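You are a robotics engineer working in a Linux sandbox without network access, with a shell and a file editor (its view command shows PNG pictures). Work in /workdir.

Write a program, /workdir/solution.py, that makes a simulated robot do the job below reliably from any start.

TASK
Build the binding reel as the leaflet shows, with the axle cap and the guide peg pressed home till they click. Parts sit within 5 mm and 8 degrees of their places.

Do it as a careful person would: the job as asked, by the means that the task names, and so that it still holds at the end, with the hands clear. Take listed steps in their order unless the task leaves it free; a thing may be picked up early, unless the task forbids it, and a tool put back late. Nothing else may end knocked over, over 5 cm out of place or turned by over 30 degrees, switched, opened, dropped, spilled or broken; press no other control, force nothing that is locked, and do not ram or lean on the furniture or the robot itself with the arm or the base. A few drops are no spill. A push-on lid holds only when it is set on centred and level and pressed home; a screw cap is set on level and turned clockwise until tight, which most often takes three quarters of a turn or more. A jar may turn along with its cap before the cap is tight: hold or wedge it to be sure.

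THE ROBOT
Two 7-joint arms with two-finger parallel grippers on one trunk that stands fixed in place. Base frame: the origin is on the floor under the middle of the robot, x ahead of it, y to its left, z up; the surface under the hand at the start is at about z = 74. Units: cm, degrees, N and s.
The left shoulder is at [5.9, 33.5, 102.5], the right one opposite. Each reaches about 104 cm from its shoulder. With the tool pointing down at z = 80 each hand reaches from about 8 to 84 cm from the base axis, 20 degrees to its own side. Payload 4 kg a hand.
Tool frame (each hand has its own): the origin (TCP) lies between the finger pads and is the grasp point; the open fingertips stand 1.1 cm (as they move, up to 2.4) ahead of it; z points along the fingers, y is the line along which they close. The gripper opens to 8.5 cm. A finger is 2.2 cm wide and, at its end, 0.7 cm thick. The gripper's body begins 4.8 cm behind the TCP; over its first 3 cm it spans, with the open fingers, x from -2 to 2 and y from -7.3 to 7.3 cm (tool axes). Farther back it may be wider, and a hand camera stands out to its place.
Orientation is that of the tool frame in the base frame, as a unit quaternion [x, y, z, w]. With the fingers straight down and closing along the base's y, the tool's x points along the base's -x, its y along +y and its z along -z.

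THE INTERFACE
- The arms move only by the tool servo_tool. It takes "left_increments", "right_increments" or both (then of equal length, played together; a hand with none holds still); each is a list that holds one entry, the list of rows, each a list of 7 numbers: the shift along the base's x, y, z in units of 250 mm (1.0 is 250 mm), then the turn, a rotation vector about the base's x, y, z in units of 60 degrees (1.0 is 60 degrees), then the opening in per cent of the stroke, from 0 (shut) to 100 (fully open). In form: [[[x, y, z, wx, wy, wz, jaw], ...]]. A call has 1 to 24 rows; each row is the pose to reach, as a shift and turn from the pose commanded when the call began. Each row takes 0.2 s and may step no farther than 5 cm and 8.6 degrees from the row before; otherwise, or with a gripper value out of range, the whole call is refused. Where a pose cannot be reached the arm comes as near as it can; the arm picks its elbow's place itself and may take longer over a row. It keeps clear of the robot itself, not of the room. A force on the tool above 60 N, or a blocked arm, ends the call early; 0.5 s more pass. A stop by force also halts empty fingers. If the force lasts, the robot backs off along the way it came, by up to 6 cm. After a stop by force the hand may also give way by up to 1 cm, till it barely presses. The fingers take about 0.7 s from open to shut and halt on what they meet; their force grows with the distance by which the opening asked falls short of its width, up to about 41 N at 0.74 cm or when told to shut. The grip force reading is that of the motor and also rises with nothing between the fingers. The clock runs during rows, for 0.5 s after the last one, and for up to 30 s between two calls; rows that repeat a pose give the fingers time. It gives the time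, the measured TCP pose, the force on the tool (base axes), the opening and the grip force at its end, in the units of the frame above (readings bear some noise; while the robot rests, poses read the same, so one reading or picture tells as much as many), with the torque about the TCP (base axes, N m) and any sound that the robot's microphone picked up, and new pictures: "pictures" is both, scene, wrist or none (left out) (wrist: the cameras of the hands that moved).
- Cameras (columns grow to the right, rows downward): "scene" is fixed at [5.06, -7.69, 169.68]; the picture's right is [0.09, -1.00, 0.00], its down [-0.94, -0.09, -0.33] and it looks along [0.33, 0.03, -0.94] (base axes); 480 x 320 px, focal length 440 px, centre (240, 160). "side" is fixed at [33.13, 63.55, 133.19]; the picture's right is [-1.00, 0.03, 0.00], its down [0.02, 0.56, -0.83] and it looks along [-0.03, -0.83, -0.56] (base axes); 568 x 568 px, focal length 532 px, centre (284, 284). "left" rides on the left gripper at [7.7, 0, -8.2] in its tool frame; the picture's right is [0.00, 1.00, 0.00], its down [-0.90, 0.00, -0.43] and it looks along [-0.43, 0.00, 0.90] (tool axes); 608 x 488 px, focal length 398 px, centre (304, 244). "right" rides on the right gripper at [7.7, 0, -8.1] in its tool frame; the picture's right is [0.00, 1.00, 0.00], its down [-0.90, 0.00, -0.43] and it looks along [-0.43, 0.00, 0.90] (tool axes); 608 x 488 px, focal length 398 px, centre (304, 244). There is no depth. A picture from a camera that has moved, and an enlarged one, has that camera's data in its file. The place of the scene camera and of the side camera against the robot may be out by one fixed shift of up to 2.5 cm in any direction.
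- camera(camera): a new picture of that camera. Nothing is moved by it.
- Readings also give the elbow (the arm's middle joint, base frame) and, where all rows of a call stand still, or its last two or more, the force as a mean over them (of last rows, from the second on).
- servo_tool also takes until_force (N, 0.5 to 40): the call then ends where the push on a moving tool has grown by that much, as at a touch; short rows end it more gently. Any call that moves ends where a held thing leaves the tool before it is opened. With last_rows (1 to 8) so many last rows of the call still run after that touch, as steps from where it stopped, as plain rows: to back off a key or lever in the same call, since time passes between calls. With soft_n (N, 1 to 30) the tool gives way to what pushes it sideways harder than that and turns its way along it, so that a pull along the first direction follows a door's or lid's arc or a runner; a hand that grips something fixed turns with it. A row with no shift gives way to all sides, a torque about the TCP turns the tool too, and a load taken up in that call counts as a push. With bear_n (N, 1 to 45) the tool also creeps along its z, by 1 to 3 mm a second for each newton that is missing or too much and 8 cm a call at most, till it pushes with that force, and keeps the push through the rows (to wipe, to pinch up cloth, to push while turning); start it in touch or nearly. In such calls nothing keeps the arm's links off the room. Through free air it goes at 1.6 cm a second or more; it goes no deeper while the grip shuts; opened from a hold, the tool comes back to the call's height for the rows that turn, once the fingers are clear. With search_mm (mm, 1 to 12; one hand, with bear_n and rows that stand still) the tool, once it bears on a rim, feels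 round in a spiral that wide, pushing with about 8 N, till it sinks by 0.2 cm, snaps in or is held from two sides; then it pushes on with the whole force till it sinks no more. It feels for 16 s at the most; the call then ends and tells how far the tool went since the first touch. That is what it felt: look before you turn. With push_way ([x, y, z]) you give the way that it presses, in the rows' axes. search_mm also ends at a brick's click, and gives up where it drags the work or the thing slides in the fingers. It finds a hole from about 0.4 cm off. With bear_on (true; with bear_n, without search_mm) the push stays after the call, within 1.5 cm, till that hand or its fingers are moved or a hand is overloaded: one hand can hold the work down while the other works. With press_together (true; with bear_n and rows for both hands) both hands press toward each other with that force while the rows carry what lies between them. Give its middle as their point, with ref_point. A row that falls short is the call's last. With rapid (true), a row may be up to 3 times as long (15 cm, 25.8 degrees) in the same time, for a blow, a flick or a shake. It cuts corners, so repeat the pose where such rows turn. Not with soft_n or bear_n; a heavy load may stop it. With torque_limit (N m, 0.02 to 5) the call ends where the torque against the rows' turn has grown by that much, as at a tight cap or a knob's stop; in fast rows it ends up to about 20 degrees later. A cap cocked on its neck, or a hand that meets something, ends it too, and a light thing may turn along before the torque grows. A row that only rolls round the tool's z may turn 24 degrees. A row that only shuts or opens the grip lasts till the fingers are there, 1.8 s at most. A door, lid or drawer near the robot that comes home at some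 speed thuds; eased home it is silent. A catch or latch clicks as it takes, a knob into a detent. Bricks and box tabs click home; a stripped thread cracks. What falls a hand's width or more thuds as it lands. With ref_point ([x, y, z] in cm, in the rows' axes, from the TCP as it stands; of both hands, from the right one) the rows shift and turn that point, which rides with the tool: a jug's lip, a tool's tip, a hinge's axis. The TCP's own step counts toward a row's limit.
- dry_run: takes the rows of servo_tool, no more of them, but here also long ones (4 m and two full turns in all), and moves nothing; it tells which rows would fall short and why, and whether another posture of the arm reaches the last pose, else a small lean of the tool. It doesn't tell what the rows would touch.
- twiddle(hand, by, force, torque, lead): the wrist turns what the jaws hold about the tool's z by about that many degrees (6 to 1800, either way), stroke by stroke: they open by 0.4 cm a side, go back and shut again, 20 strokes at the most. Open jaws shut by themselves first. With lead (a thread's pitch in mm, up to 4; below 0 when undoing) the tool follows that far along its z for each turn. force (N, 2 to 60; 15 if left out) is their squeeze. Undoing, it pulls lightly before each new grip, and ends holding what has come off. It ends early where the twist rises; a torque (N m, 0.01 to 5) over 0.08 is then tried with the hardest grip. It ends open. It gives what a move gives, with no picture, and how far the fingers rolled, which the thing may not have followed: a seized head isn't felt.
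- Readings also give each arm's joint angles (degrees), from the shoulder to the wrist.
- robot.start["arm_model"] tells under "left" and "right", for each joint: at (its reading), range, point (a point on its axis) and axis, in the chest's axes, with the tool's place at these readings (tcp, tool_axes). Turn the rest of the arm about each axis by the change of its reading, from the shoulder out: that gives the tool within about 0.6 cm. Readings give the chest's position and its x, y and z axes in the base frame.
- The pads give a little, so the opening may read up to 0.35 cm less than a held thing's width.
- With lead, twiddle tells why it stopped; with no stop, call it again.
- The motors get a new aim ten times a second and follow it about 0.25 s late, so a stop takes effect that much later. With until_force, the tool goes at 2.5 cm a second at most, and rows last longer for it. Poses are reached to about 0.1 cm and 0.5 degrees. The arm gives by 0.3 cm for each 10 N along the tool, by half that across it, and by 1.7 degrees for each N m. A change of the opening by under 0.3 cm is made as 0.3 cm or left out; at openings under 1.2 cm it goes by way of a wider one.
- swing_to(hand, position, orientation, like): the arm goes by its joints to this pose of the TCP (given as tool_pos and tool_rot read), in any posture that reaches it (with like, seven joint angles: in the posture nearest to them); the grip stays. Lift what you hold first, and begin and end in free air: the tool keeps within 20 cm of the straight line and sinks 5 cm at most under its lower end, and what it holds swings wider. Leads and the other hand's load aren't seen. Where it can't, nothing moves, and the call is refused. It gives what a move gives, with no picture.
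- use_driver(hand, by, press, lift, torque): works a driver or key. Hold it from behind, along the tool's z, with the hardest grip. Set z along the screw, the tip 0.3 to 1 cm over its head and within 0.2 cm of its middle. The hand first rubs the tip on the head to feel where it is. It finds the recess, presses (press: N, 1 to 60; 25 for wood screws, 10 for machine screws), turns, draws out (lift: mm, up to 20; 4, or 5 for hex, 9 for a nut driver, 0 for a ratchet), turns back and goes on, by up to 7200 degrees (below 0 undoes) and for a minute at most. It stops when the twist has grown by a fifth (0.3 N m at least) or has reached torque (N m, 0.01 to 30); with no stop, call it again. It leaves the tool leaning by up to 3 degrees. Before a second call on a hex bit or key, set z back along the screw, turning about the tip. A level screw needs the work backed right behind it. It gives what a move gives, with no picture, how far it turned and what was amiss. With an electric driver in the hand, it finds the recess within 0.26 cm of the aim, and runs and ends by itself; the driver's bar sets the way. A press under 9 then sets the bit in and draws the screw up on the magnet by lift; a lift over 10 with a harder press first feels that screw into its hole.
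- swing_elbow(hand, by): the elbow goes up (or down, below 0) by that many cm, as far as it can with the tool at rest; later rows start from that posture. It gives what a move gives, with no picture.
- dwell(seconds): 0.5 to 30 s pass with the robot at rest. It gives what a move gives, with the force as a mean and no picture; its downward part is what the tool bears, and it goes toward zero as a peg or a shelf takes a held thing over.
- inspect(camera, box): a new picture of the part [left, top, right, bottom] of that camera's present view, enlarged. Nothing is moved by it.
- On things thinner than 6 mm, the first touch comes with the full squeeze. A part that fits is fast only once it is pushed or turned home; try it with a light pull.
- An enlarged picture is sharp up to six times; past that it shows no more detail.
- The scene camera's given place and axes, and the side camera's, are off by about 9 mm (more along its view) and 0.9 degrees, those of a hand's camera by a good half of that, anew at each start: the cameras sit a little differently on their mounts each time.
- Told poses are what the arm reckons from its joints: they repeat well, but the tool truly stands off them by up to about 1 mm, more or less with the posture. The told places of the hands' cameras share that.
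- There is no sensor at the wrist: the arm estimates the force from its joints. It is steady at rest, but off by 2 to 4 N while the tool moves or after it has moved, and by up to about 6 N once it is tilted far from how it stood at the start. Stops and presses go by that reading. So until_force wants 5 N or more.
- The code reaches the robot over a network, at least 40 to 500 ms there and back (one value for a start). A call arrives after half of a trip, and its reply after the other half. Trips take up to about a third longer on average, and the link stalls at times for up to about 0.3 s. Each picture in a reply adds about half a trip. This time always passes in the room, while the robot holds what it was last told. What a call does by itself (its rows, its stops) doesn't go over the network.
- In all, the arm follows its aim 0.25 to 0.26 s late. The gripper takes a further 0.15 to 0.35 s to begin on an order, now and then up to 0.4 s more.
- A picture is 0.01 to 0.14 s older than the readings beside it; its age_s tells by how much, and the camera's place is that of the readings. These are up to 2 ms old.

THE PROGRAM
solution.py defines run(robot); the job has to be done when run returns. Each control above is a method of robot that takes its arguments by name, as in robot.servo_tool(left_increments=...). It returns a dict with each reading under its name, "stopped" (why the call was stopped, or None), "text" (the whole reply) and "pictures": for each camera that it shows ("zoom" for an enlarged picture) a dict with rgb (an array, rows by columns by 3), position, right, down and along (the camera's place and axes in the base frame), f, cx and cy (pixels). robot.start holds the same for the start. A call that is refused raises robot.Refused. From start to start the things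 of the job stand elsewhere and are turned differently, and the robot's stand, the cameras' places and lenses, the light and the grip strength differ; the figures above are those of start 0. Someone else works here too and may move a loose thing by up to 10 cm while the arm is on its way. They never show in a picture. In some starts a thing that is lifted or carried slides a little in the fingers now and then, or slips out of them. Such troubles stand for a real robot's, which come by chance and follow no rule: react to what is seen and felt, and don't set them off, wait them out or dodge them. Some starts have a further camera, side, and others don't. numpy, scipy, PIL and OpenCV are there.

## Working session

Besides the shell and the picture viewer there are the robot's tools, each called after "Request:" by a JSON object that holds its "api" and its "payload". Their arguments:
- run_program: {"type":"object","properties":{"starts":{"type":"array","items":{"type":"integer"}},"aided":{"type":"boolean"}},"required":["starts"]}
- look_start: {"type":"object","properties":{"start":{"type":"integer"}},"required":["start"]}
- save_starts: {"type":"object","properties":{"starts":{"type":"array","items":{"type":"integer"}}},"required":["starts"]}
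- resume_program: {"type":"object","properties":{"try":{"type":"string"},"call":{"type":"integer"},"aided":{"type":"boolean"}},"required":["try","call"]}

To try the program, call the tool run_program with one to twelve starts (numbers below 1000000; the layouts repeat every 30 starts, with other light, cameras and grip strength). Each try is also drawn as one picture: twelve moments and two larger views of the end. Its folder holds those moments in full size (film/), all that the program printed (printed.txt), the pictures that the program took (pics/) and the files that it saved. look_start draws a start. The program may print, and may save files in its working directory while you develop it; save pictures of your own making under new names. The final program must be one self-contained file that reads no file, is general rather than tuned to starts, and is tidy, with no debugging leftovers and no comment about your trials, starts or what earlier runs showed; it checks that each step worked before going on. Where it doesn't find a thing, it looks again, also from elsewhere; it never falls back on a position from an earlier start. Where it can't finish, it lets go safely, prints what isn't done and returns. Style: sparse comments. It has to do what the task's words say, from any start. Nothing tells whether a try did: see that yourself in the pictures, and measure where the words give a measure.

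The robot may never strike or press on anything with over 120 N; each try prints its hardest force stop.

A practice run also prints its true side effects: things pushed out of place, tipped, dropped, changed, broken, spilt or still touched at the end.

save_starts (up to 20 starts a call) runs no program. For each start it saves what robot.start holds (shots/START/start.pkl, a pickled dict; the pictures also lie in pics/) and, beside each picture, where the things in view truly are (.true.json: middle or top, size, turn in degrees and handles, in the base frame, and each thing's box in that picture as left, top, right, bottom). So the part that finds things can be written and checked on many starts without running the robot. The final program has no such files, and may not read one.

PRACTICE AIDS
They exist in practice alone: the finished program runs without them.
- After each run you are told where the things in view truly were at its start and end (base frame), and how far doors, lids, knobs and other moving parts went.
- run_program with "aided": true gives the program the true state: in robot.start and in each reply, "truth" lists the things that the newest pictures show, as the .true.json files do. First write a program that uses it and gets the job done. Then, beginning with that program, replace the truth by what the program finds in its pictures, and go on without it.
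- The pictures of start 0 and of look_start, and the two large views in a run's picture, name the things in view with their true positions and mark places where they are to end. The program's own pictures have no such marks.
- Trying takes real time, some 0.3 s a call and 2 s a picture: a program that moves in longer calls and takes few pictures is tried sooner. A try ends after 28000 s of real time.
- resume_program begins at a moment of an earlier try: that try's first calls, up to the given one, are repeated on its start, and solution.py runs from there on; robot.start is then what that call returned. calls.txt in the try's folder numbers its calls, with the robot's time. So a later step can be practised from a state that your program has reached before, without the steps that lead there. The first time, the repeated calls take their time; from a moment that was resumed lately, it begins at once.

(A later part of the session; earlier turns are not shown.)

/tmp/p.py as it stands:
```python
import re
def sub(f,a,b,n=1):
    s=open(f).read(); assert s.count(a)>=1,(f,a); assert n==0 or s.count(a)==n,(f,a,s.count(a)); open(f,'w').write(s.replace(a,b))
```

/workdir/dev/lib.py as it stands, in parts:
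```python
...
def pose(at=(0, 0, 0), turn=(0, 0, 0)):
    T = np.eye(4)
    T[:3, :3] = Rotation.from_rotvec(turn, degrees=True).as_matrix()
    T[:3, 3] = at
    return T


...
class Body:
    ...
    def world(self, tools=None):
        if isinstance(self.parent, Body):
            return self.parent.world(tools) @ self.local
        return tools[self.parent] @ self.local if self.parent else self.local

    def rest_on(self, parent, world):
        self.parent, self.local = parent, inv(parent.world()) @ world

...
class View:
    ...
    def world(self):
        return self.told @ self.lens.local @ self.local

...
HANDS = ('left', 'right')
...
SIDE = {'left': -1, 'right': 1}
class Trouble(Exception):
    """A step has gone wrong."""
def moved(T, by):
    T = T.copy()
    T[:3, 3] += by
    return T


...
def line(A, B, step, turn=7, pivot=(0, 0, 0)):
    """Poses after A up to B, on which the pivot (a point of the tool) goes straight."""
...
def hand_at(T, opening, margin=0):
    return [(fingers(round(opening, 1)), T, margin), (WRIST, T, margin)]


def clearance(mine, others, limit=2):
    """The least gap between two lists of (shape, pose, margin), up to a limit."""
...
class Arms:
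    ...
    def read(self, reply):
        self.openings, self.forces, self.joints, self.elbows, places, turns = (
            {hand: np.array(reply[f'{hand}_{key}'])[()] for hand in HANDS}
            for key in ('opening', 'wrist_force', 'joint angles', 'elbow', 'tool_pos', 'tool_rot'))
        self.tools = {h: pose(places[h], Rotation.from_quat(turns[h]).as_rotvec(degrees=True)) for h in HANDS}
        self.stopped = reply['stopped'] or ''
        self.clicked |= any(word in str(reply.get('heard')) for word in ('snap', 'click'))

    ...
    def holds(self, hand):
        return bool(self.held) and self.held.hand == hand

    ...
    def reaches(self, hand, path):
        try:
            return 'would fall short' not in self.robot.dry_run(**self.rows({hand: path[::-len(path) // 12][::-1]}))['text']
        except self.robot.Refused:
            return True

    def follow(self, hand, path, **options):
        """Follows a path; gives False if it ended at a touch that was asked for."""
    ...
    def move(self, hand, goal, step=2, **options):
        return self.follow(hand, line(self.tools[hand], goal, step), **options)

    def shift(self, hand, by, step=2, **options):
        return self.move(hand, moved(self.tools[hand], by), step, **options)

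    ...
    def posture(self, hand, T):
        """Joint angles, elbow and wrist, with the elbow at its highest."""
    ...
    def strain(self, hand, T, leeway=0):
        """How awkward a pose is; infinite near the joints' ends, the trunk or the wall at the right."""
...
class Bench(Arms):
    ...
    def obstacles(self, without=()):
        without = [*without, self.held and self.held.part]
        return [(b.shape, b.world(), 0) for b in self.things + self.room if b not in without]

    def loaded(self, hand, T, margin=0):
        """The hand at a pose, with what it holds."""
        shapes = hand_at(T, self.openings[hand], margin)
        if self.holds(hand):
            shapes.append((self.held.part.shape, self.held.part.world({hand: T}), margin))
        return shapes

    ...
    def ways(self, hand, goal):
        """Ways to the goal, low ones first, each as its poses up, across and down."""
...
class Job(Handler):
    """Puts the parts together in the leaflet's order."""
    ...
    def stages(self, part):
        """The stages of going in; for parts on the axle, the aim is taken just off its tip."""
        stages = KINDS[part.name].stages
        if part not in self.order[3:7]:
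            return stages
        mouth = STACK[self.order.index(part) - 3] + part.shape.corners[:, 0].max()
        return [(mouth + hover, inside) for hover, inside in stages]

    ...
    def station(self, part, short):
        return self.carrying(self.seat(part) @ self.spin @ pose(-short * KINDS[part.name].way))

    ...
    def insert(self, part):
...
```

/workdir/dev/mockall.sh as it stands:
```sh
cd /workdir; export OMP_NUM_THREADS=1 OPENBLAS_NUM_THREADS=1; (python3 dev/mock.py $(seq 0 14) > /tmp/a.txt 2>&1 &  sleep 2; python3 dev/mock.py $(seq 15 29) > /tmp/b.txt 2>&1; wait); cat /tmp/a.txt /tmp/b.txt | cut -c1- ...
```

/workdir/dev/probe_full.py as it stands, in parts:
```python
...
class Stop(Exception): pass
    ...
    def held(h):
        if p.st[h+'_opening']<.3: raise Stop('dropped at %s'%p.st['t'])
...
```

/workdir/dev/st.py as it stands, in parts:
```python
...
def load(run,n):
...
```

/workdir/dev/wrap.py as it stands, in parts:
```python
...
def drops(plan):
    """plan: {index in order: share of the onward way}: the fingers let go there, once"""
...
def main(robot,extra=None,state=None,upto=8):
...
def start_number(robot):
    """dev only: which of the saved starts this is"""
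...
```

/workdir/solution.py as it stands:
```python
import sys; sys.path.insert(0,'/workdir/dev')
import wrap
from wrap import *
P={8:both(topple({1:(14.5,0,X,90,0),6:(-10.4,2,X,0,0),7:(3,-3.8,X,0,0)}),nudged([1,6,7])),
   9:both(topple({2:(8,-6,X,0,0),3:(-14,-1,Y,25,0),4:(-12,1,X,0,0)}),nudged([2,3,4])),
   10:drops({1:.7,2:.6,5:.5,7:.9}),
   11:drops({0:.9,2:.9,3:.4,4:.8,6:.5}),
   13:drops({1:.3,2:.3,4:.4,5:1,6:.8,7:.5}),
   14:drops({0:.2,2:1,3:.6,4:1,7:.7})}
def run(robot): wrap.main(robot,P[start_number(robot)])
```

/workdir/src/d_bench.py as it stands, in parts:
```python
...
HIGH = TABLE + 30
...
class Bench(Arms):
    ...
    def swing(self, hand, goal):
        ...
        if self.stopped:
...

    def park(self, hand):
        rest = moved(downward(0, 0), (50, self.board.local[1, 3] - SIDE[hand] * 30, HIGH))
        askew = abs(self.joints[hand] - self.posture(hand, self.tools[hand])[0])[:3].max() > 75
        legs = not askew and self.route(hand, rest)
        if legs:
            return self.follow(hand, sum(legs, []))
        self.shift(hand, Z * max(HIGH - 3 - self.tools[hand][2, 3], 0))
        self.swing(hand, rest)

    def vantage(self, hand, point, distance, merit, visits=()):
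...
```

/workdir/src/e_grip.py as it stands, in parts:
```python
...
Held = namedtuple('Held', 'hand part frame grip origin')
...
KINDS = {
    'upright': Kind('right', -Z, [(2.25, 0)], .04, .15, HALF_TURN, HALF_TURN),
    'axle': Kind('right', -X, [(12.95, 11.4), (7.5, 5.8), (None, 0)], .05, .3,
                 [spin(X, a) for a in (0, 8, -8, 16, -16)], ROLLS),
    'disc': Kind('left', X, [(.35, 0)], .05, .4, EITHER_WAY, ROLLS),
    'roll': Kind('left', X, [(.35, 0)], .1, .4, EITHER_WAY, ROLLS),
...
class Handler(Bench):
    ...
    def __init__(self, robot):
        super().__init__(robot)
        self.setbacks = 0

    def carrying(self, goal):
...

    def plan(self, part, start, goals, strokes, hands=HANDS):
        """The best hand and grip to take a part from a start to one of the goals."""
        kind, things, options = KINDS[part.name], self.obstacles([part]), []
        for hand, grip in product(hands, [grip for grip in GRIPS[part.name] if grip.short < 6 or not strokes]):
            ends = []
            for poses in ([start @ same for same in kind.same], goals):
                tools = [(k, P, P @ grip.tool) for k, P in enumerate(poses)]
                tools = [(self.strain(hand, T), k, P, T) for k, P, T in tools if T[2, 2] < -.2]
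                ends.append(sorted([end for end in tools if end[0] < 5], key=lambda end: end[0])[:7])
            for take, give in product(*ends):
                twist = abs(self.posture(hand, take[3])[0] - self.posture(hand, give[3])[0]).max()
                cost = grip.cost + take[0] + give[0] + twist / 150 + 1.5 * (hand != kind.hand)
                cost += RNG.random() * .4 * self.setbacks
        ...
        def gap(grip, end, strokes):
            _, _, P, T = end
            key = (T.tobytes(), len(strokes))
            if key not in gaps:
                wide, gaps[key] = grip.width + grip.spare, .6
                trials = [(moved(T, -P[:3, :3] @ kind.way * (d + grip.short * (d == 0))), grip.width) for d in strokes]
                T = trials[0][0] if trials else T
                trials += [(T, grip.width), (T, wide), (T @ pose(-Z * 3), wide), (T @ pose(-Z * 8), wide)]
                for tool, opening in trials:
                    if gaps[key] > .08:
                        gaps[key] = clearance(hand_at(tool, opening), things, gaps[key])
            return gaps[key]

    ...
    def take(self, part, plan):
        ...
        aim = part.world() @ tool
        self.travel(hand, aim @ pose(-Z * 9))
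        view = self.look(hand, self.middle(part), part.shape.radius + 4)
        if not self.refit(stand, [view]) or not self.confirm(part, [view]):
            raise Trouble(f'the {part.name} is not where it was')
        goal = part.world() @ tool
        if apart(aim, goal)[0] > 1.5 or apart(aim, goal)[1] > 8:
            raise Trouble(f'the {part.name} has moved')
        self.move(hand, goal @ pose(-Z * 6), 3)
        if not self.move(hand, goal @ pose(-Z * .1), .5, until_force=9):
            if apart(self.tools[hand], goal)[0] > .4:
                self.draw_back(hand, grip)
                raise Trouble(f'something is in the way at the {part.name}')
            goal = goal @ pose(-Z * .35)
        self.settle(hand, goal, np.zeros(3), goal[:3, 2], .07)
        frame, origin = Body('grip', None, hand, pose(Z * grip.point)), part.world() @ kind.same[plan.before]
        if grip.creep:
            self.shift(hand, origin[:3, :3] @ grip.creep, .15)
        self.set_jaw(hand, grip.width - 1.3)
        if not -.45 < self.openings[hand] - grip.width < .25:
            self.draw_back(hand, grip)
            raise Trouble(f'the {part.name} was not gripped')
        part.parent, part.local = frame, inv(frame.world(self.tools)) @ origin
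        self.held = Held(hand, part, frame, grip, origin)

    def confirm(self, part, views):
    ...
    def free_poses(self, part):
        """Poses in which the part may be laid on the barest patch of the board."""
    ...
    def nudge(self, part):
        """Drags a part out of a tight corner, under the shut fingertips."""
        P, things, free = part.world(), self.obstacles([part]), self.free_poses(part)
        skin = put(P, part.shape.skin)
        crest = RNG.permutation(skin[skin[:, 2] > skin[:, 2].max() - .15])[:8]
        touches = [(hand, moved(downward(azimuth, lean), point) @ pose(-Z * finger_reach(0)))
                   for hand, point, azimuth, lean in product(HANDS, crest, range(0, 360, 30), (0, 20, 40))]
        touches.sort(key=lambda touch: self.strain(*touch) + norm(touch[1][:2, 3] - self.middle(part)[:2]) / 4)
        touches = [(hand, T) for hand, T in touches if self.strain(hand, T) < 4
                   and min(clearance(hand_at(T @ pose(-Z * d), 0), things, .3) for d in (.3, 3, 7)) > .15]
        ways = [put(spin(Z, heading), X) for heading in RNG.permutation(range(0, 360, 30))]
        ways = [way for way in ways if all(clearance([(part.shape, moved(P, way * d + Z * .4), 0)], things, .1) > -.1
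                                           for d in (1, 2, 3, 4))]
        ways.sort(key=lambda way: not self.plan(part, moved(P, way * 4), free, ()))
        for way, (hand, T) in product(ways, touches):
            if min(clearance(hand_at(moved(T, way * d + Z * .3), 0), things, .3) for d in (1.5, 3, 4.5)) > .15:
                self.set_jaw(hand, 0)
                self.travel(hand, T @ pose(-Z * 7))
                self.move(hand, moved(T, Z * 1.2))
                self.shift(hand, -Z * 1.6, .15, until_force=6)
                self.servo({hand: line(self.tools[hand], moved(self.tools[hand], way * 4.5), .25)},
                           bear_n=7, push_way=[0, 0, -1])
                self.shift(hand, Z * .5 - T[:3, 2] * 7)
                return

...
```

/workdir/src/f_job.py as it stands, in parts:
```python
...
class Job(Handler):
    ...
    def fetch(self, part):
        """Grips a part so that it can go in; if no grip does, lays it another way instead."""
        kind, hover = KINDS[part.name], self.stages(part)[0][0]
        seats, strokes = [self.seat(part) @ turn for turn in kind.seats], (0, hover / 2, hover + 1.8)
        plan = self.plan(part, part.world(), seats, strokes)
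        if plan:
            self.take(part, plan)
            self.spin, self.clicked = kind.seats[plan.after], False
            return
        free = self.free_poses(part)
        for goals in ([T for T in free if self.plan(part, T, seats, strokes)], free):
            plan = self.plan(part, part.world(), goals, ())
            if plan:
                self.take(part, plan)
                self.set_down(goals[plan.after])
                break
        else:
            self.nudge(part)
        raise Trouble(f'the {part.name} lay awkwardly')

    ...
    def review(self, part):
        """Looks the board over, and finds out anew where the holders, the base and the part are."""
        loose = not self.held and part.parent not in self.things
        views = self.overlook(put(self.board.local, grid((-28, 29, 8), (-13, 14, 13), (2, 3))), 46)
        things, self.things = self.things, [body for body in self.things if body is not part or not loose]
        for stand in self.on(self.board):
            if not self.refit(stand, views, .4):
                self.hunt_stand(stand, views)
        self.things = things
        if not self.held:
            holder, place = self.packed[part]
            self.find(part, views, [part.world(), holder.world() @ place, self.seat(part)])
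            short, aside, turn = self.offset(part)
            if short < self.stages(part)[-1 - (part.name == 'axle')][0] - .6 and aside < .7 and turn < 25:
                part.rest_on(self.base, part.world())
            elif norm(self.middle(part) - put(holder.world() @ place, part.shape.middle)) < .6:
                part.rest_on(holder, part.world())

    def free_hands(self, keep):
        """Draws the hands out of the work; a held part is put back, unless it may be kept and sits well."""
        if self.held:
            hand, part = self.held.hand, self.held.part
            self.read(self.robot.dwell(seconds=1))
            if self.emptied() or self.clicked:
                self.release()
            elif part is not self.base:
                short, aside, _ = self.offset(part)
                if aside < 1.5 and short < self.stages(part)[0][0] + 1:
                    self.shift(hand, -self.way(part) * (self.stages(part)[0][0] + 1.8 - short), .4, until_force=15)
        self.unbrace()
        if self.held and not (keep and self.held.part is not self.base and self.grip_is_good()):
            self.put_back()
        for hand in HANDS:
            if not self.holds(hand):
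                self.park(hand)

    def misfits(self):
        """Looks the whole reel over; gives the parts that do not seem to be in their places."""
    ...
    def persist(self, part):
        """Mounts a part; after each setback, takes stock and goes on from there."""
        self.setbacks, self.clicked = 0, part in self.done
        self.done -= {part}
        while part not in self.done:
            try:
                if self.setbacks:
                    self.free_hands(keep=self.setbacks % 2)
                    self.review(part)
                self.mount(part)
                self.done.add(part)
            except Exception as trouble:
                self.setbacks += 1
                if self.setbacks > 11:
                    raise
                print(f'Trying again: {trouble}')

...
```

```bash
cd /workdir && sed -n '150,260p' dev/wrap.py; n=$(grep -n "nudge" runs/039_start13/trace.txt | head -1 | cut -d: -f1); sed -n "$((n-6)),$((n+32))p" runs/039_start13/trace.txt | grep -v "fit#" | sed 's/  */ /g' | cut -c1-330; ls runs/039_start13/fits/*.pkl | tail -14 | tr '\n' ' '
```

```text
                self.servo({hand:[self.tools[hand]]})
            tr(self,hand,goal,*a)
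        Job.travel=travel
    return extra
def main(robot,extra=None,state=None,upto=8):
    global F,ROB
    os.makedirs('fits',exist_ok=True); F=open('trace.txt','w'); ROB=Log(robot); patch()
    if extra: extra(sys.modules[__name__])
    if state:
        run,n=state; d,ROB.start=pickle.load(open(glob.glob(f'/workdir/runs/{run}*/fits/state{n}.pkl')[0],'rb')); ROB.n=n
        def build(self):
            self.__dict__.update(d); self.done=set(self.done); self.read(robot.start); self.assemble()
        Job.build=build
    m0=Job.mount
    def mount(self,part):
        if len(self.done)>=upto and upto<8: raise SystemExit
        m0(self,part)
    Job.mount=mount
    t=time.time()
    try: lib.run(ROB)
    except SystemExit: pass
    except Exception: say(traceback.format_exc()); print(traceback.format_exc()[-600:])
    print('calls',ROB.n,'t %.0f'%ROB.t,'real %.0f'%(time.time()-t),'cpu %.0f'%time.process_time(),'done',len(JOB.done))
def start_number(robot):
    """dev only: which of the saved starts this is"""
    for f in glob.glob('/workdir/shots/*/start.pkl'):
        if pickle.load(open(f,'rb'))['left_tool_pos']==robot.start['left_tool_pos']: return int(f.split('/')[-2])
def topple(plan):
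    """plan: {index: (x, y, tilt axis, angle)}: carries the part there on the board, tilts it and lets go, once"""
    def extra(w):
        ca=Job.carry
        def carry(self,goal):
            k=self.order.index(self.held.part) if self.held.part in self.order else None
            if k in plan:
                x,y,axis,ang,floor=plan.pop(k); part=self.held.part; hand=self.held.hand
                L=inv(self.board.local)@part.world(self.tools); L=spin(axis,ang)@moved(L,-put(L,part.shape.middle)); L=moved(L,(x,y,floor+1-put(L,part.shape.corners)[:,2].min()))
                self.travel(hand,self.carrying(self.board.local@L)); say('INJECT drop',part.name,short(part.world(self.tools)))
                b=-self.tools[hand][:3,2]/25; self.read(ROB.servo_tool(**{hand+'_increments':[[[0]*6+[min(100,(self.held.grip.width+3)/.085)]]*4+[[*(b*k).tolist(),0,0,0,min(100,(self.held.grip.width+3)/.085)] for k in range(1,9)]]}))
                self.servo({hand:[self.tools[hand]]})
            ca(self,goal)
        Job.carry=carry
    return extra
def detail(w):
    m0=Job.measure
    def vec(self,part):
        rel=inv(self.seat(part))@part.world(self.tools); return six(rel)
    def measure(self,part,*a):
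        fr=[self.base]+self.on(self.base)+([self.held.frame] if self.held else [])
        pre=[f.local for f in fr]; v0=vec(self,part)
        r=m0(self,part,*a)
        say('   DET pre',v0,'post',vec(self,part))
        say('   DET   ',*['%s%s'%(f.name[:4],six(inv(p)@f.local)) for f,p in zip(fr,pre)])
        return r
    Job.measure=measure
def shoved(plan):
    """plan: {index: (what, dx, dy, yaw)}: the believed place of the part's holder or of the base goes wrong, once"""
    def extra(w):
        fe=Job.fetch
        def fetch(self,part):
            k=self.order.index(part)
            if k in plan:
                what,dx,dy,yaw=plan.pop(k); b=self.base if what=='base' else part.parent
                b.local=moved(b.local@spin(Z,yaw),(dx,dy,0)); say('INJECT shove',b.name)
            fe(self,part)
        Job.fetch=fetch
    return extra
def both(*extras):
    return lambda w:[e(w) for e in extras]
def nudged(ks):
    """the first loose fetch of these parts is replaced by a nudge"""
    def extra(w):
        fe=Job.fetch
        def fetch(self,part):
            k=self.order.index(part)
            if k in ks and part.parent not in self.things:
                ks.remove(k); say('INJECT nudge',self.middle(part).round(1)); self.nudge(part); raise Trouble('nudged')
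            fe(self,part)
        Job.fetch=fetch
    return extra
 953 1396.5 plan peg P[ 2.4 -12. 0.9] lean180 cam180 . (0 0.82 3.45) -> plan(left c1.0 w1.8) cpu0.7
 953 1396.5 plan peg P[ 3.5 -14.5 0.9] lean180 cam-135 . (0 0.82 3.45) -> plan(right c1.0 w1.8) cpu0.9
 953 1396.5 plan peg P[ 4. -15.6 0.9] lean180 cam-90 . (0 0.82 3.45) -> plan(left c1.0 w1.8) cpu0.6
 953 1396.5 plan peg P[ 8.5 -14.5 0.9] lean180 cam-45 . (0 0.82 3.45) -> plan(left c1.0 w1.8) cpu0.7
 953 1396.5 plan peg P[-6.6 -7.1 0.8] lean168 cam-162 . () -> None cpu0.6
 953 1396.5 plan peg P[-6.6 -7.1 0.8] lean168 cam-162 . () -> None cpu0.6
 953 1396.5 nudge peg
 953 1396.5 plan peg P[-10.6 -7.1 0.8] lean168 cam-162 . () -> None cpu0.6
 953 1396.5 plan peg P[-3.2 -5.1 0.8] lean168 cam-162 . () -> None cpu0.5
 953 1396.5 park left
 956 1415.1 park -> True cpu0.0
 960 1424.5 travel right P[-3.7 -6.7 10.6] lean20 cam-150 j [ 48 38 -17 97 31 62 39] elbow y -9 28s cpu0.4
 962 1428.9 stop: stopped in row 11 (right hand): the force on the tool changed by as much as was asked; the commanded pose now 
 962 1428.9 servo {'until_force': 6} r [ 1.12 -10.67 4.05] F[-2. -1. 0.]
 963 1433.4 servo {'bear_n': 7, 'push_way': [0, 0, -1]} r [ -3.41 -10.47 3.85] F[-0. 1. 2.]
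 964 1434.9 !! Trouble the peg lay awkwardly
 964 1434.9 free_hands
 964 1434.9 park left
 966 1436.0 park -> True cpu0.0
 966 1436.0 park right
 969 1441.9 park -> True cpu0.1
 969 1441.9 review peg
 975 1447.0 refit base . 0.40 -> True cpu0.8
 975 1447.0 refit upright holder . 0.40 -> True cpu0.2
 975 1447.0 refit axle rest . 0.40 -> True cpu0.2
 975 1447.0 refit disc holder . 0.40 -> True cpu0.2
 975 1447.0 refit roll rest . 0.40 -> True cpu0.2
runs/039_start13/fits/state704.pkl runs/039_start13/fits/state79.pkl runs/039_start13/fits/state792.pkl runs/039_start13/fits/state816.pkl runs/039_start13/fits/state909.pkl runs/039_start13/fits/state926.pkl runs/039_start13/fits/state94.pkl runs/039_start13/fits/state953.pkl runs/039_start13/fits/state964.pkl runs/039_start13/fits/state983.pkl runs/039_start13/fits/state993.pkl runs/039_start13/fits/state995.pkl runs/039_start13/fits/state997.pkl runs/039_start13/fits/state999.pkl 
```

```bash
cd /workdir && awk '$1>=975 && $1<=997' runs/039_start13/trace.txt | grep -v -e "fit#" -e " trace " -e refit -e " plan " | sed 's/  */ /g' | cut -c1-420 | head -40
```

```text
 975 1447.0 find peg . .
 983 1461.2 found peg [37.4 -2.08 75.67] x [-0.49 0.87 -0.03] z [ 0.31 0.14 -0.94] | truth [([37.4, -2.0, 75.6], -151.0, 89)]
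 983 1461.2 mount peg
 983 1461.2 fetch peg
 983 1461.2 nudge peg
 988 1486.4 travel right P[-4. -6. 10.6] lean20 cam-150 j [ 47 38 -16 96 31 62 40] elbow y -9 25s cpu0.7
 990 1490.8 stop: stopped in row 11 (right hand): the force on the tool changed by as much as was asked; the commanded pose now 
 990 1490.8 servo {'until_force': 6} r [ 0.75 -9.83 4.08] F[-2. 0. 2.]
 991 1495.9 servo {'bear_n': 7, 'push_way': [0, 0, -1]} r [-2.94 -9.78 3.09] F[ 7. -1. 5.]
 992 1496.8 !! Trouble the right hand fell short of its way. 
 992 1496.8 follow failed: from [61.4 45.5 6.9 96.5 17. 46.6 51.1] to P[-7.8 -5.9 10.2] lean19 cam-150 [60. 40. 0. 90. 19. 59. 49.] at P[-5.7 -4.9 3.2] lean19 cam-150 [61.4 45.5 6.8 96.3 16.9 47.3 51.1] other P[-14. -3.6 16.2] lean34 cam170
 993 1496.8 dry: right hand would fall short: row 1, 2, 3, 4 (row 1: the arm would meet the other arm; short by 1.8 cm and 0.0 degrees; another posture of th
 993 1496.8 dry {'stopped': None, 'right hand would fall short': 'row 1, 2, 3, 4 (row 1: the arm would meet the other arm; short by 1.8 cm and 0.0 degrees; another posture of the arm reaches the last pose)', 'truth': [{'name': 'reel base', 'centre': [48.0, -2.5, 76.1], 'size': [20.0, 15.0, 2.6], 'yaw': -89.0, 'tilt': 0, 'foot_top_z': [74.8, 77.4]}, {'name': 'reel upright', 'centre': [48.0, -4.5, 81.0], 'size': [1.2, 
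 993 1496.8 free_hands
 993 1496.8 park left
 994 1498.1 !! Trouble the left hand fell short of its way. 
 994 1498.1 follow failed: from [ 3.8 24.5 -10. 116.4 -43.4 46.3 -60.2] to P[-14. -3.6 26.2] lean34 cam170 [ 12. 14. 0. 107. -39. 63. -72.] at P[-14. -3.6 16.2] lean34 cam170 [ 3.7 24.4 -10. 116.4 -43.4 46.4 -60.2] other P[-5.7 -4.9 3.2] lean19 cam-150
 995 1498.1 dry: left hand would fall short: row 1, 2, 3, 4, 5, 6 (row 1: the arm would meet the other arm; short by 1.7 cm and 0.0 degrees; no clear posture
 995 1498.1 dry {'stopped': None, 'left hand would fall short': 'row 1, 2, 3, 4, 5, 6 (row 1: the arm would meet the other arm; short by 1.7 cm and 0.0 degrees; no clear posture reaches the last pose from here)', 'truth': [{'name': 'reel base', 'centre': [48.0, -2.5, 76.1], 'size': [20.0, 15.0, 2.6], 'yaw': -89.0, 'tilt': 0, 'foot_top_z': [74.8, 77.4]}, {'name': 'reel upright', 'centre': [48.0, -4.5, 81.0], 'size': [
 995 1498.1 free_hands
 995 1498.1 park left
 996 1499.5 !! Trouble the left hand fell short of its way. 
 996 1499.5 follow failed: from [ 3.7 24.4 -10. 116.4 -43.4 46.4 -60.2] to P[-14. -3.6 26.2] lean34 cam170 [ 12. 15. 0. 107. -39. 63. -72.] at P[-14. -3.6 16.2] lean34 cam170 [ 3.7 24.4 -9.9 116.4 -43.4 46.4 -60.2] other P[-5.8 -4.9 3.2] lean19 cam-150
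 997 1499.5 dry: left hand would fall short: row 1, 2, 3, 4, 5 (row 1: the arm would meet the other arm; short by 2.0 cm and 0.0 degrees; no clear posture re
 997 1499.5 dry {'stopped': None, 'left hand would fall short': 'row 1, 2, 3, 4, 5 (row 1: the arm would meet the other arm; short by 2.0 cm and 0.0 degrees; no clear posture reaches the last pose from here)', 'truth': [{'name': 'reel base', 'centre': [48.0, -2.5, 76.1], 'size': [20.0, 15.0, 2.6], 'yaw': -89.0, 'tilt': 0, 'foot_top_z': [74.8, 77.4]}, {'name': 'reel upright', 'centre': [48.0, -4.5, 81.0], 'size': [1.2
 997 1499.5 free_hands
 997 1499.5 park left
```

```bash
cd /workdir && cat runs/039_start11/printed.txt | cut -c1-120 | head -30; grep -n "no free way" runs/039_start11/trace.txt | head; n=$(grep -n "no free way" runs/039_start11/trace.txt | head -1 | cut -d: -f1); sed -n "$((n-60)),$((n+14))p" runs/039_start11/trace.txt | grep -v -e "fit#" -e " trace " -e refit | sed 's/  */ /g' | cut -c1-250
```

```text
Trying again: the upright has slid in the fingers
Trying again: the axle slipped from the fingers
Trying again: the disc slipped from the fingers
Trying again: the disc was not gripped
Trying again: the left hand has no free way
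Trying again: the left hand has no free way
Trying again: the disc was not gripped
Trying again: the disc was not gripped
Trying again: the disc was not gripped
Trying again: the disc was not gripped
Trying again: the disc was not gripped
Trying again: the disc was not gripped
Trying again: the disc was not gripped
Stopped: the disc was not gripped. Not fitted: disc, roll, disc, cap, peg
calls 752 t 1317 real 1942 cpu 130 done 3
530: 400  702.4     !! Trouble the left hand has no free way
611: 466  775.3     !! Trouble the left hand has no free way
 373 648.0 find disc . .
 381 664.5 found disc [47.93 14.58 76.82] x [-0. 0.39 0.92] z [-0.33 -0.87 0.37] | truth [([49.4, 25.9, 79.7], -55.0, 90), ([47.9, 14.7, 76.8], -90.0, 23)]
 381 664.5 mount disc
 381 664.5 fetch disc
 381 664.5 plan disc P[-11.8 7. 2. ] lean112 cam-180 . (0 3.15 8.10) -> plan(left c3.0 w8.3) cpu0.2
 381 664.5 take disc plan(left c3.0 w8.3)
 382 669.2 park right
 385 675.4 park -> True cpu0.0
 387 678.1 travel left P[-13.8 6.9 11. ] lean7 cam177 j [ 45 34 28 102 -10 48 -101] elbow y 14 9s cpu0.8
 390 683.6 servo {'until_force': 9} l [-15.29 2.33 2.4 ] F[-0. -0. 1.]
 393 687.2 settle 3 ['[-3 -3 -2]/0.3']
 395 691.0 jaw left 7.00 -> 8.25
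 395 691.0 insert disc
 395 691.0 watch disc
 398 695.6 carry P[-6.7 5. 9.8] lean150 cam-0
 398 695.6 park right
 400 702.4 park -> True cpu0.0
 400 702.4 !! Trouble the left hand has no free way
 400 702.4 travel left P[-7.9 4. 8. ] lean64 cam-139 j [ 43 43 25 105 -14 37 -100] elbow y 11 7s cpu2.7
 400 702.4 free_hands
 402 705.2 grip_is_good -> True cpu0.1
 402 705.2 park right
 404 707.8 park -> True cpu0.0
 404 707.8 review disc
 405 707.8 dry: right hand would fall short: row 10, 11 (row 10: the arm would meet the other arm; short by 0.5 cm and 3.0 degrees; no clear posture reaches
 406 707.8 dry: right hand would fall short: row 11, 12 (row 11: the arm would meet the other arm; short by 0.5 cm and 3.0 degrees; no clear posture reaches
 407 707.8 dry: right hand would fall short: row 11, 12 (row 11: the arm would meet the other arm; short by 0.5 cm and 3.0 degrees; no clear posture reaches
 408 707.8 dry: right hand would fall short: row 11, 12 (row 11: the arm would meet the other arm; short by 0.5 cm and 3.0 degrees; no clear posture reaches
 409 707.8 dry: right hand would fall short: row 11, 12 (row 11: the arm would meet the other arm; short by 0.5 cm and 3.0 degrees; no clear posture reaches
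```

```bash
cd /workdir && cat dev/lib.py | head -5; cat dev/build.py; ls runs/039_start11/fits/*.pkl | tr '\n' ' '; cat > /tmp/dbg.py <<'E'
import sys,pickle
sys.path.insert(0,'/workdir/dev')
from lib import *
np.set_printoptions(precision=2,suppress=True,linewidth=200)
d,start=pickle.load(open('/workdir/runs/039_start11/fits/state400.pkl','rb'))
class R: pass
r=R(); r.start=start
j=Job(r); j.__dict__.update(d); j.reaches=lambda *a:True
part=j.held.part; hand=j.held.hand
st=j.stages(part); goal=j.station(part,st[0][0]+1.8)
things=j.obstacles()
print('goal strain',j.strain(hand,goal),j.posture(hand,goal)[0], 'gap',clearance(j.loaded(hand,goal),things,2))
for up,across,down in j.ways(hand,goal):
    path=up+across+down
    joints=np.array([j.posture(hand,T)[0] for T in [j.tools[hand]]+path])
    print(len(up),len(across),len(down),'dj %.0f'%abs(np.diff(joints,axis=0)).max(),'strain %.1f'%max(j.strain(hand,T,3) for T in path),
      'across %.2f'%min(clearance(j.loaded(hand,T),things,1) for T in across),'down %.2f'%min([clearance(j.loaded(hand,T),things,1) for T in down]+[9]),'up %.2f'%min([clearance(hand_at(T,j.openings[hand]),things,1) for T in up]+[9]))
print([ (b.name,round(clearance(j.loaded(hand,goal),[(b.shape,b.world(),0)],2),2)) for b in j.things if b is not part])
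E
python3 /tmp/dbg.py
```

```text
"""Build the binding reel. Units are cm and degrees; poses are 4 x 4 matrices."""
from collections import namedtuple
from functools import lru_cache
from itertools import product

import glob,sys
src=''.join(open(f).read() for f in sorted(glob.glob('/workdir/src/*.py')))
open('/workdir/dev/lib.py','w').write(src)
if 'final' in sys.argv: open('/workdir/solution.py','w').write(src)
runs/039_start11/fits/state103.pkl runs/039_start11/fits/state125.pkl runs/039_start11/fits/state177.pkl runs/039_start11/fits/state193.pkl runs/039_start11/fits/state216.pkl runs/039_start11/fits/state296.pkl runs/039_start11/fits/state313.pkl runs/039_start11/fits/state341.pkl runs/039_start11/fits/state36.pkl runs/039_start11/fits/state361.pkl runs/039_start11/fits/state381.pkl runs/039_start11/fits/state400.pkl runs/039_start11/fits/state447.pkl runs/039_start11/fits/state466.pkl runs/039_start11/fits/state489.pkl runs/039_start11/fits/state505.pkl runs/039_start11/fits/state525.pkl runs/039_start11/fits/state536.pkl runs/039_start11/fits/state556.pkl runs/039_start11/fits/state571.pkl runs/039_start11/fits/state591.pkl runs/039_start11/fits/state602.pkl runs/039_start11/fits/state623.pkl runs/039_start11/fits/state640.pkl runs/039_start11/fits/state660.pkl runs/039_start11/fits/state677.pkl runs/039_start11/fits/state697.pkl runs/039_start11/fits/state713.pkl runs/039_start11/fits/state732.pkl runs/039_start11/fits/state747.pkl runs/039_start11/fits/state92.pkl goal strain 1.7641531422349483 [ -4.95  57.12   0.   101.05 -61.38  73.7  -55.17] gap 0.07501711755303564
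0 13 0 dj 9 strain 1.8 across -1.31 down 9.00 up 9.00
0 17 0 dj 7 strain 1.8 across -1.14 down 9.00 up 9.00
1 13 0 dj 9 strain 1.8 across -1.17 down 9.00 up 1.00
1 17 0 dj 6 strain 1.8 across -1.06 down 9.00 up 1.00
2 13 0 dj 8 strain 1.8 across -1.02 down 9.00 up 1.00
2 17 0 dj 6 strain 1.8 across -0.86 down 9.00 up 1.00
3 13 0 dj 8 strain 1.8 across -0.98 down 9.00 up 1.00
3 16 0 dj 6 strain 1.8 across -0.88 down 9.00 up 1.00
4 13 0 dj 8 strain 1.8 across -0.93 down 9.00 up 1.00
4 16 0 dj 6 strain 1.8 across -0.82 down 9.00 up 1.00
5 13 1 dj 8 strain 1.8 across -0.56 down 0.08 up 1.00
5 16 1 dj 6 strain 1.8 across -0.78 down 0.08 up 1.00
6 13 2 dj 7 strain 1.8 across 0.10 down 0.08 up 1.00
6 16 2 dj 5 strain 1.8 across -0.18 down 0.08 up 1.00
7 13 3 dj 7 strain 1.8 across 1.00 down 0.08 up 1.00
7 15 3 dj 7 strain 1.8 across 1.00 down 0.08 up 1.00
8 13 4 dj 7 strain 1.8 across 1.00 down 0.08 up 1.00
8 15 4 dj 6 strain 1.8 across 1.00 down 0.08 up 1.00
10 13 6 dj 6 strain 1.8 across 1.00 down 0.08 up 1.00
10 15 6 dj 6 strain 1.8 across 1.00 down 0.08 up 1.00
12 13 8 dj 6 strain 1.8 across 1.00 down 0.08 up 1.00
12 15 8 dj 5 strain 1.8 across 1.00 down 0.08 up 1.00
14 13 10 dj 6 strain 1.8 across 1.00 down 0.08 up 1.00
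14 15 10 dj 5 strain 1.8 across 1.00 down 0.08 up 1.00
[('board', 2), ('base', np.float64(1.43)), ('upright holder', 2), ('upright', 2), ('upright', 2), ('axle rest', 2), ('axle', 2), ('disc holder', np.float64(0.65)), ('disc', np.float64(0.08)), ('roll rest', 2), ('roll', 2), ('cap', 2), ('peg holder', 2), ('peg', 2)]
```

```bash
cd /workdir && cat > /tmp/e1.py <<'E'
exec(open('/tmp/p.py').read())
B,G,J='src/d_bench.py','src/e_grip.py','src/f_job.py'
sub(B,"""        self.shift(hand, Z * max(HIGH - 3 - self.tools[hand][2, 3], 0))
        self.swing(hand, rest)
""","""        now, things = self.tools[hand], self.obstacles()
        lifts = [line(now, moved(now, Z * max(HIGH - 3 - now[2, 3], 0) + aside * 12), 2)
                 for aside in (0, -SIDE[hand] * Y, X, -X)]
        free = (path for path in lifts if self.reaches(hand, path)
                and all(clearance(self.loaded(hand, T), things, .1) > 0 for T in path))
        self.follow(hand, next(free, lifts[0]))
        self.swing(hand, rest)

    def stand_clear(self):
        \"\"\"Parks the empty hands; where one is hemmed in, the other goes first.\"\"\"
        hands = [hand for hand in HANDS if not self.holds(hand)]
        try:
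            for hand in hands:
                self.park(hand)
        except Trouble:
            for hand in hands[::-1]:
                self.park(hand)
""")
sub(J,"""        for hand in HANDS:
            if not self.holds(hand):
                self.park(hand)

    def misfits""","""        self.stand_clear()

    def misfits""")
sub(J,"""                part.rest_on(holder, part.world())

""","""                part.rest_on(holder, part.world())
            self.stand_clear()

""")
sub(G,"""                trials = [(moved(T, -P[:3, :3] @ kind.way * (d + grip.short * (d == 0))), grip.width) for d in strokes]
                T = trials[0][0] if trials else T
                trials += [(T, grip.width), (T, wide), (T @ pose(-Z * 3), wide), (T @ pose(-Z * 8), wide)]
                for tool, opening in trials:
                    if gaps[key] > .08:
                        gaps[key] = clearance(hand_at(tool, opening), things, gaps[key])
""","""                tools = [moved(T, -P[:3, :3] @ kind.way * (d or grip.short)) for d in strokes] or [T]
                trials = [(tool, grip.width, margin) for tool, margin in zip(tools, (0, 0, .2))]
                trials += [(tools[0] @ pose(-Z * d), wide, 0) for d in (0, 3, 8)]
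                for tool, opening, margin in trials:
                    if gaps[key] > .08:
                        gaps[key] = clearance(hand_at(tool, opening), things, gaps[key] + margin) - margin
""")
sub(G,"def plan(self, part, start, goals, strokes, hands=HANDS):","def plan(self, part, start, goals, strokes):")
sub(G,"""        kind, things, options = KINDS[part.name], self.obstacles([part]), []
""","""        kind, things, options = KINDS[part.name], self.obstacles([part]), []
        hands = [kind.hand] if len(strokes) > 1 else HANDS
""")
sub(G,"        self.setbacks = 0\n","        self.setbacks, self.misses = 0, 0\n")
sub(G,"""        self.move(hand, goal @ pose(-Z * 6), 3)
""","""        self.misses += 1
        self.move(hand, goal @ pose(-Z * 6), 3)
""")
sub(G,"        self.held = Held(hand, part, frame, grip, origin)\n","        self.held, self.misses = Held(hand, part, frame, grip, origin), 0\n")
sub(G,"""        P, things, free = part.world(), self.obstacles([part]), self.free_poses(part)
""","""        P, things, free, self.misses = part.world(), self.obstacles([part]), self.free_poses(part), 0
""")
sub(G,"""        ways.sort(key=lambda way: not self.plan(part, moved(P, way * 4), free, ()))
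""","""        ways.sort(key=lambda way: (not self.plan(part, moved(P, way * 4), free, ()), abs(way @ P[:3, 0]) < .85))
""")
sub(J,"""        plan = self.plan(part, part.world(), seats, strokes)
        if plan:
""","""        if self.misses > 2 and part.parent not in self.things:
            self.nudge(part)
            raise Trouble(f'the {part.name} gave no hold where it lay')
        plan = self.plan(part, part.world(), seats, strokes)
        if plan:
""")
sub(J,"self.setbacks > 11","self.setbacks > 15")
E
python3 /tmp/e1.py && python3 dev/build.py && bash dev/mockall.sh | sort | uniq -c
```

```text
      1       1 base plan(left c0.0 w4.2)
      1       1 base plan(right c0.0 w4.2)
      1      30 axle plan(right c0.0 w2.1)
      1      30 cap plan(left c0.5 w2.4)
      1      30 peg plan(left c0.0 w1.8)
      1      30 roll plan(left c0.0 w5.5)
      1      60 disc plan(left c0.0 w0.6)
      1      60 upright plan(right c0.0 w5.0)
      1 /tmp/mock0.txt:8 /tmp/mock1.txt:8 /tmp/mock2.txt:8 /tmp/mock3.txt:8 /tmp/mock4.txt:8 /tmp/mock5.txt:8 /tmp/mock6.txt:8 /tmp/mock7.txt:8 /tmp/mock8.txt:8 /tmp/mock9.txt:8 
     30 The reel is built.
```

```bash
cd /workdir && ls shots | tr '\n' ' ' && cat > solution.py <<'E'
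import sys; sys.path.insert(0,'/workdir/dev')
import wrap
from wrap import *
P={11:drops({0:.9,2:.9,3:.4,4:.8,6:.5}),
   13:drops({1:.3,2:.3,4:.4,5:1,6:.8,7:.5}),
   14:drops({0:.2,2:1,3:.6,4:1,7:.7}),
   15:drops({3:.5,5:.7,6:.3}),
   16:drops({2:.5,3:.8,5:.3,7:.3}),
   17:drops({0:.6,3:.25,4:.55,5:.55})}
def run(robot): wrap.main(robot,P[start_number(robot)])
E
python3 dev/build.py
```

```text
0 1 10 11 12 13 14 15 16 17 18 19 2 20 21 22 23 24 25 26 27 28 29 3 4 5 6 7 8 9 
```

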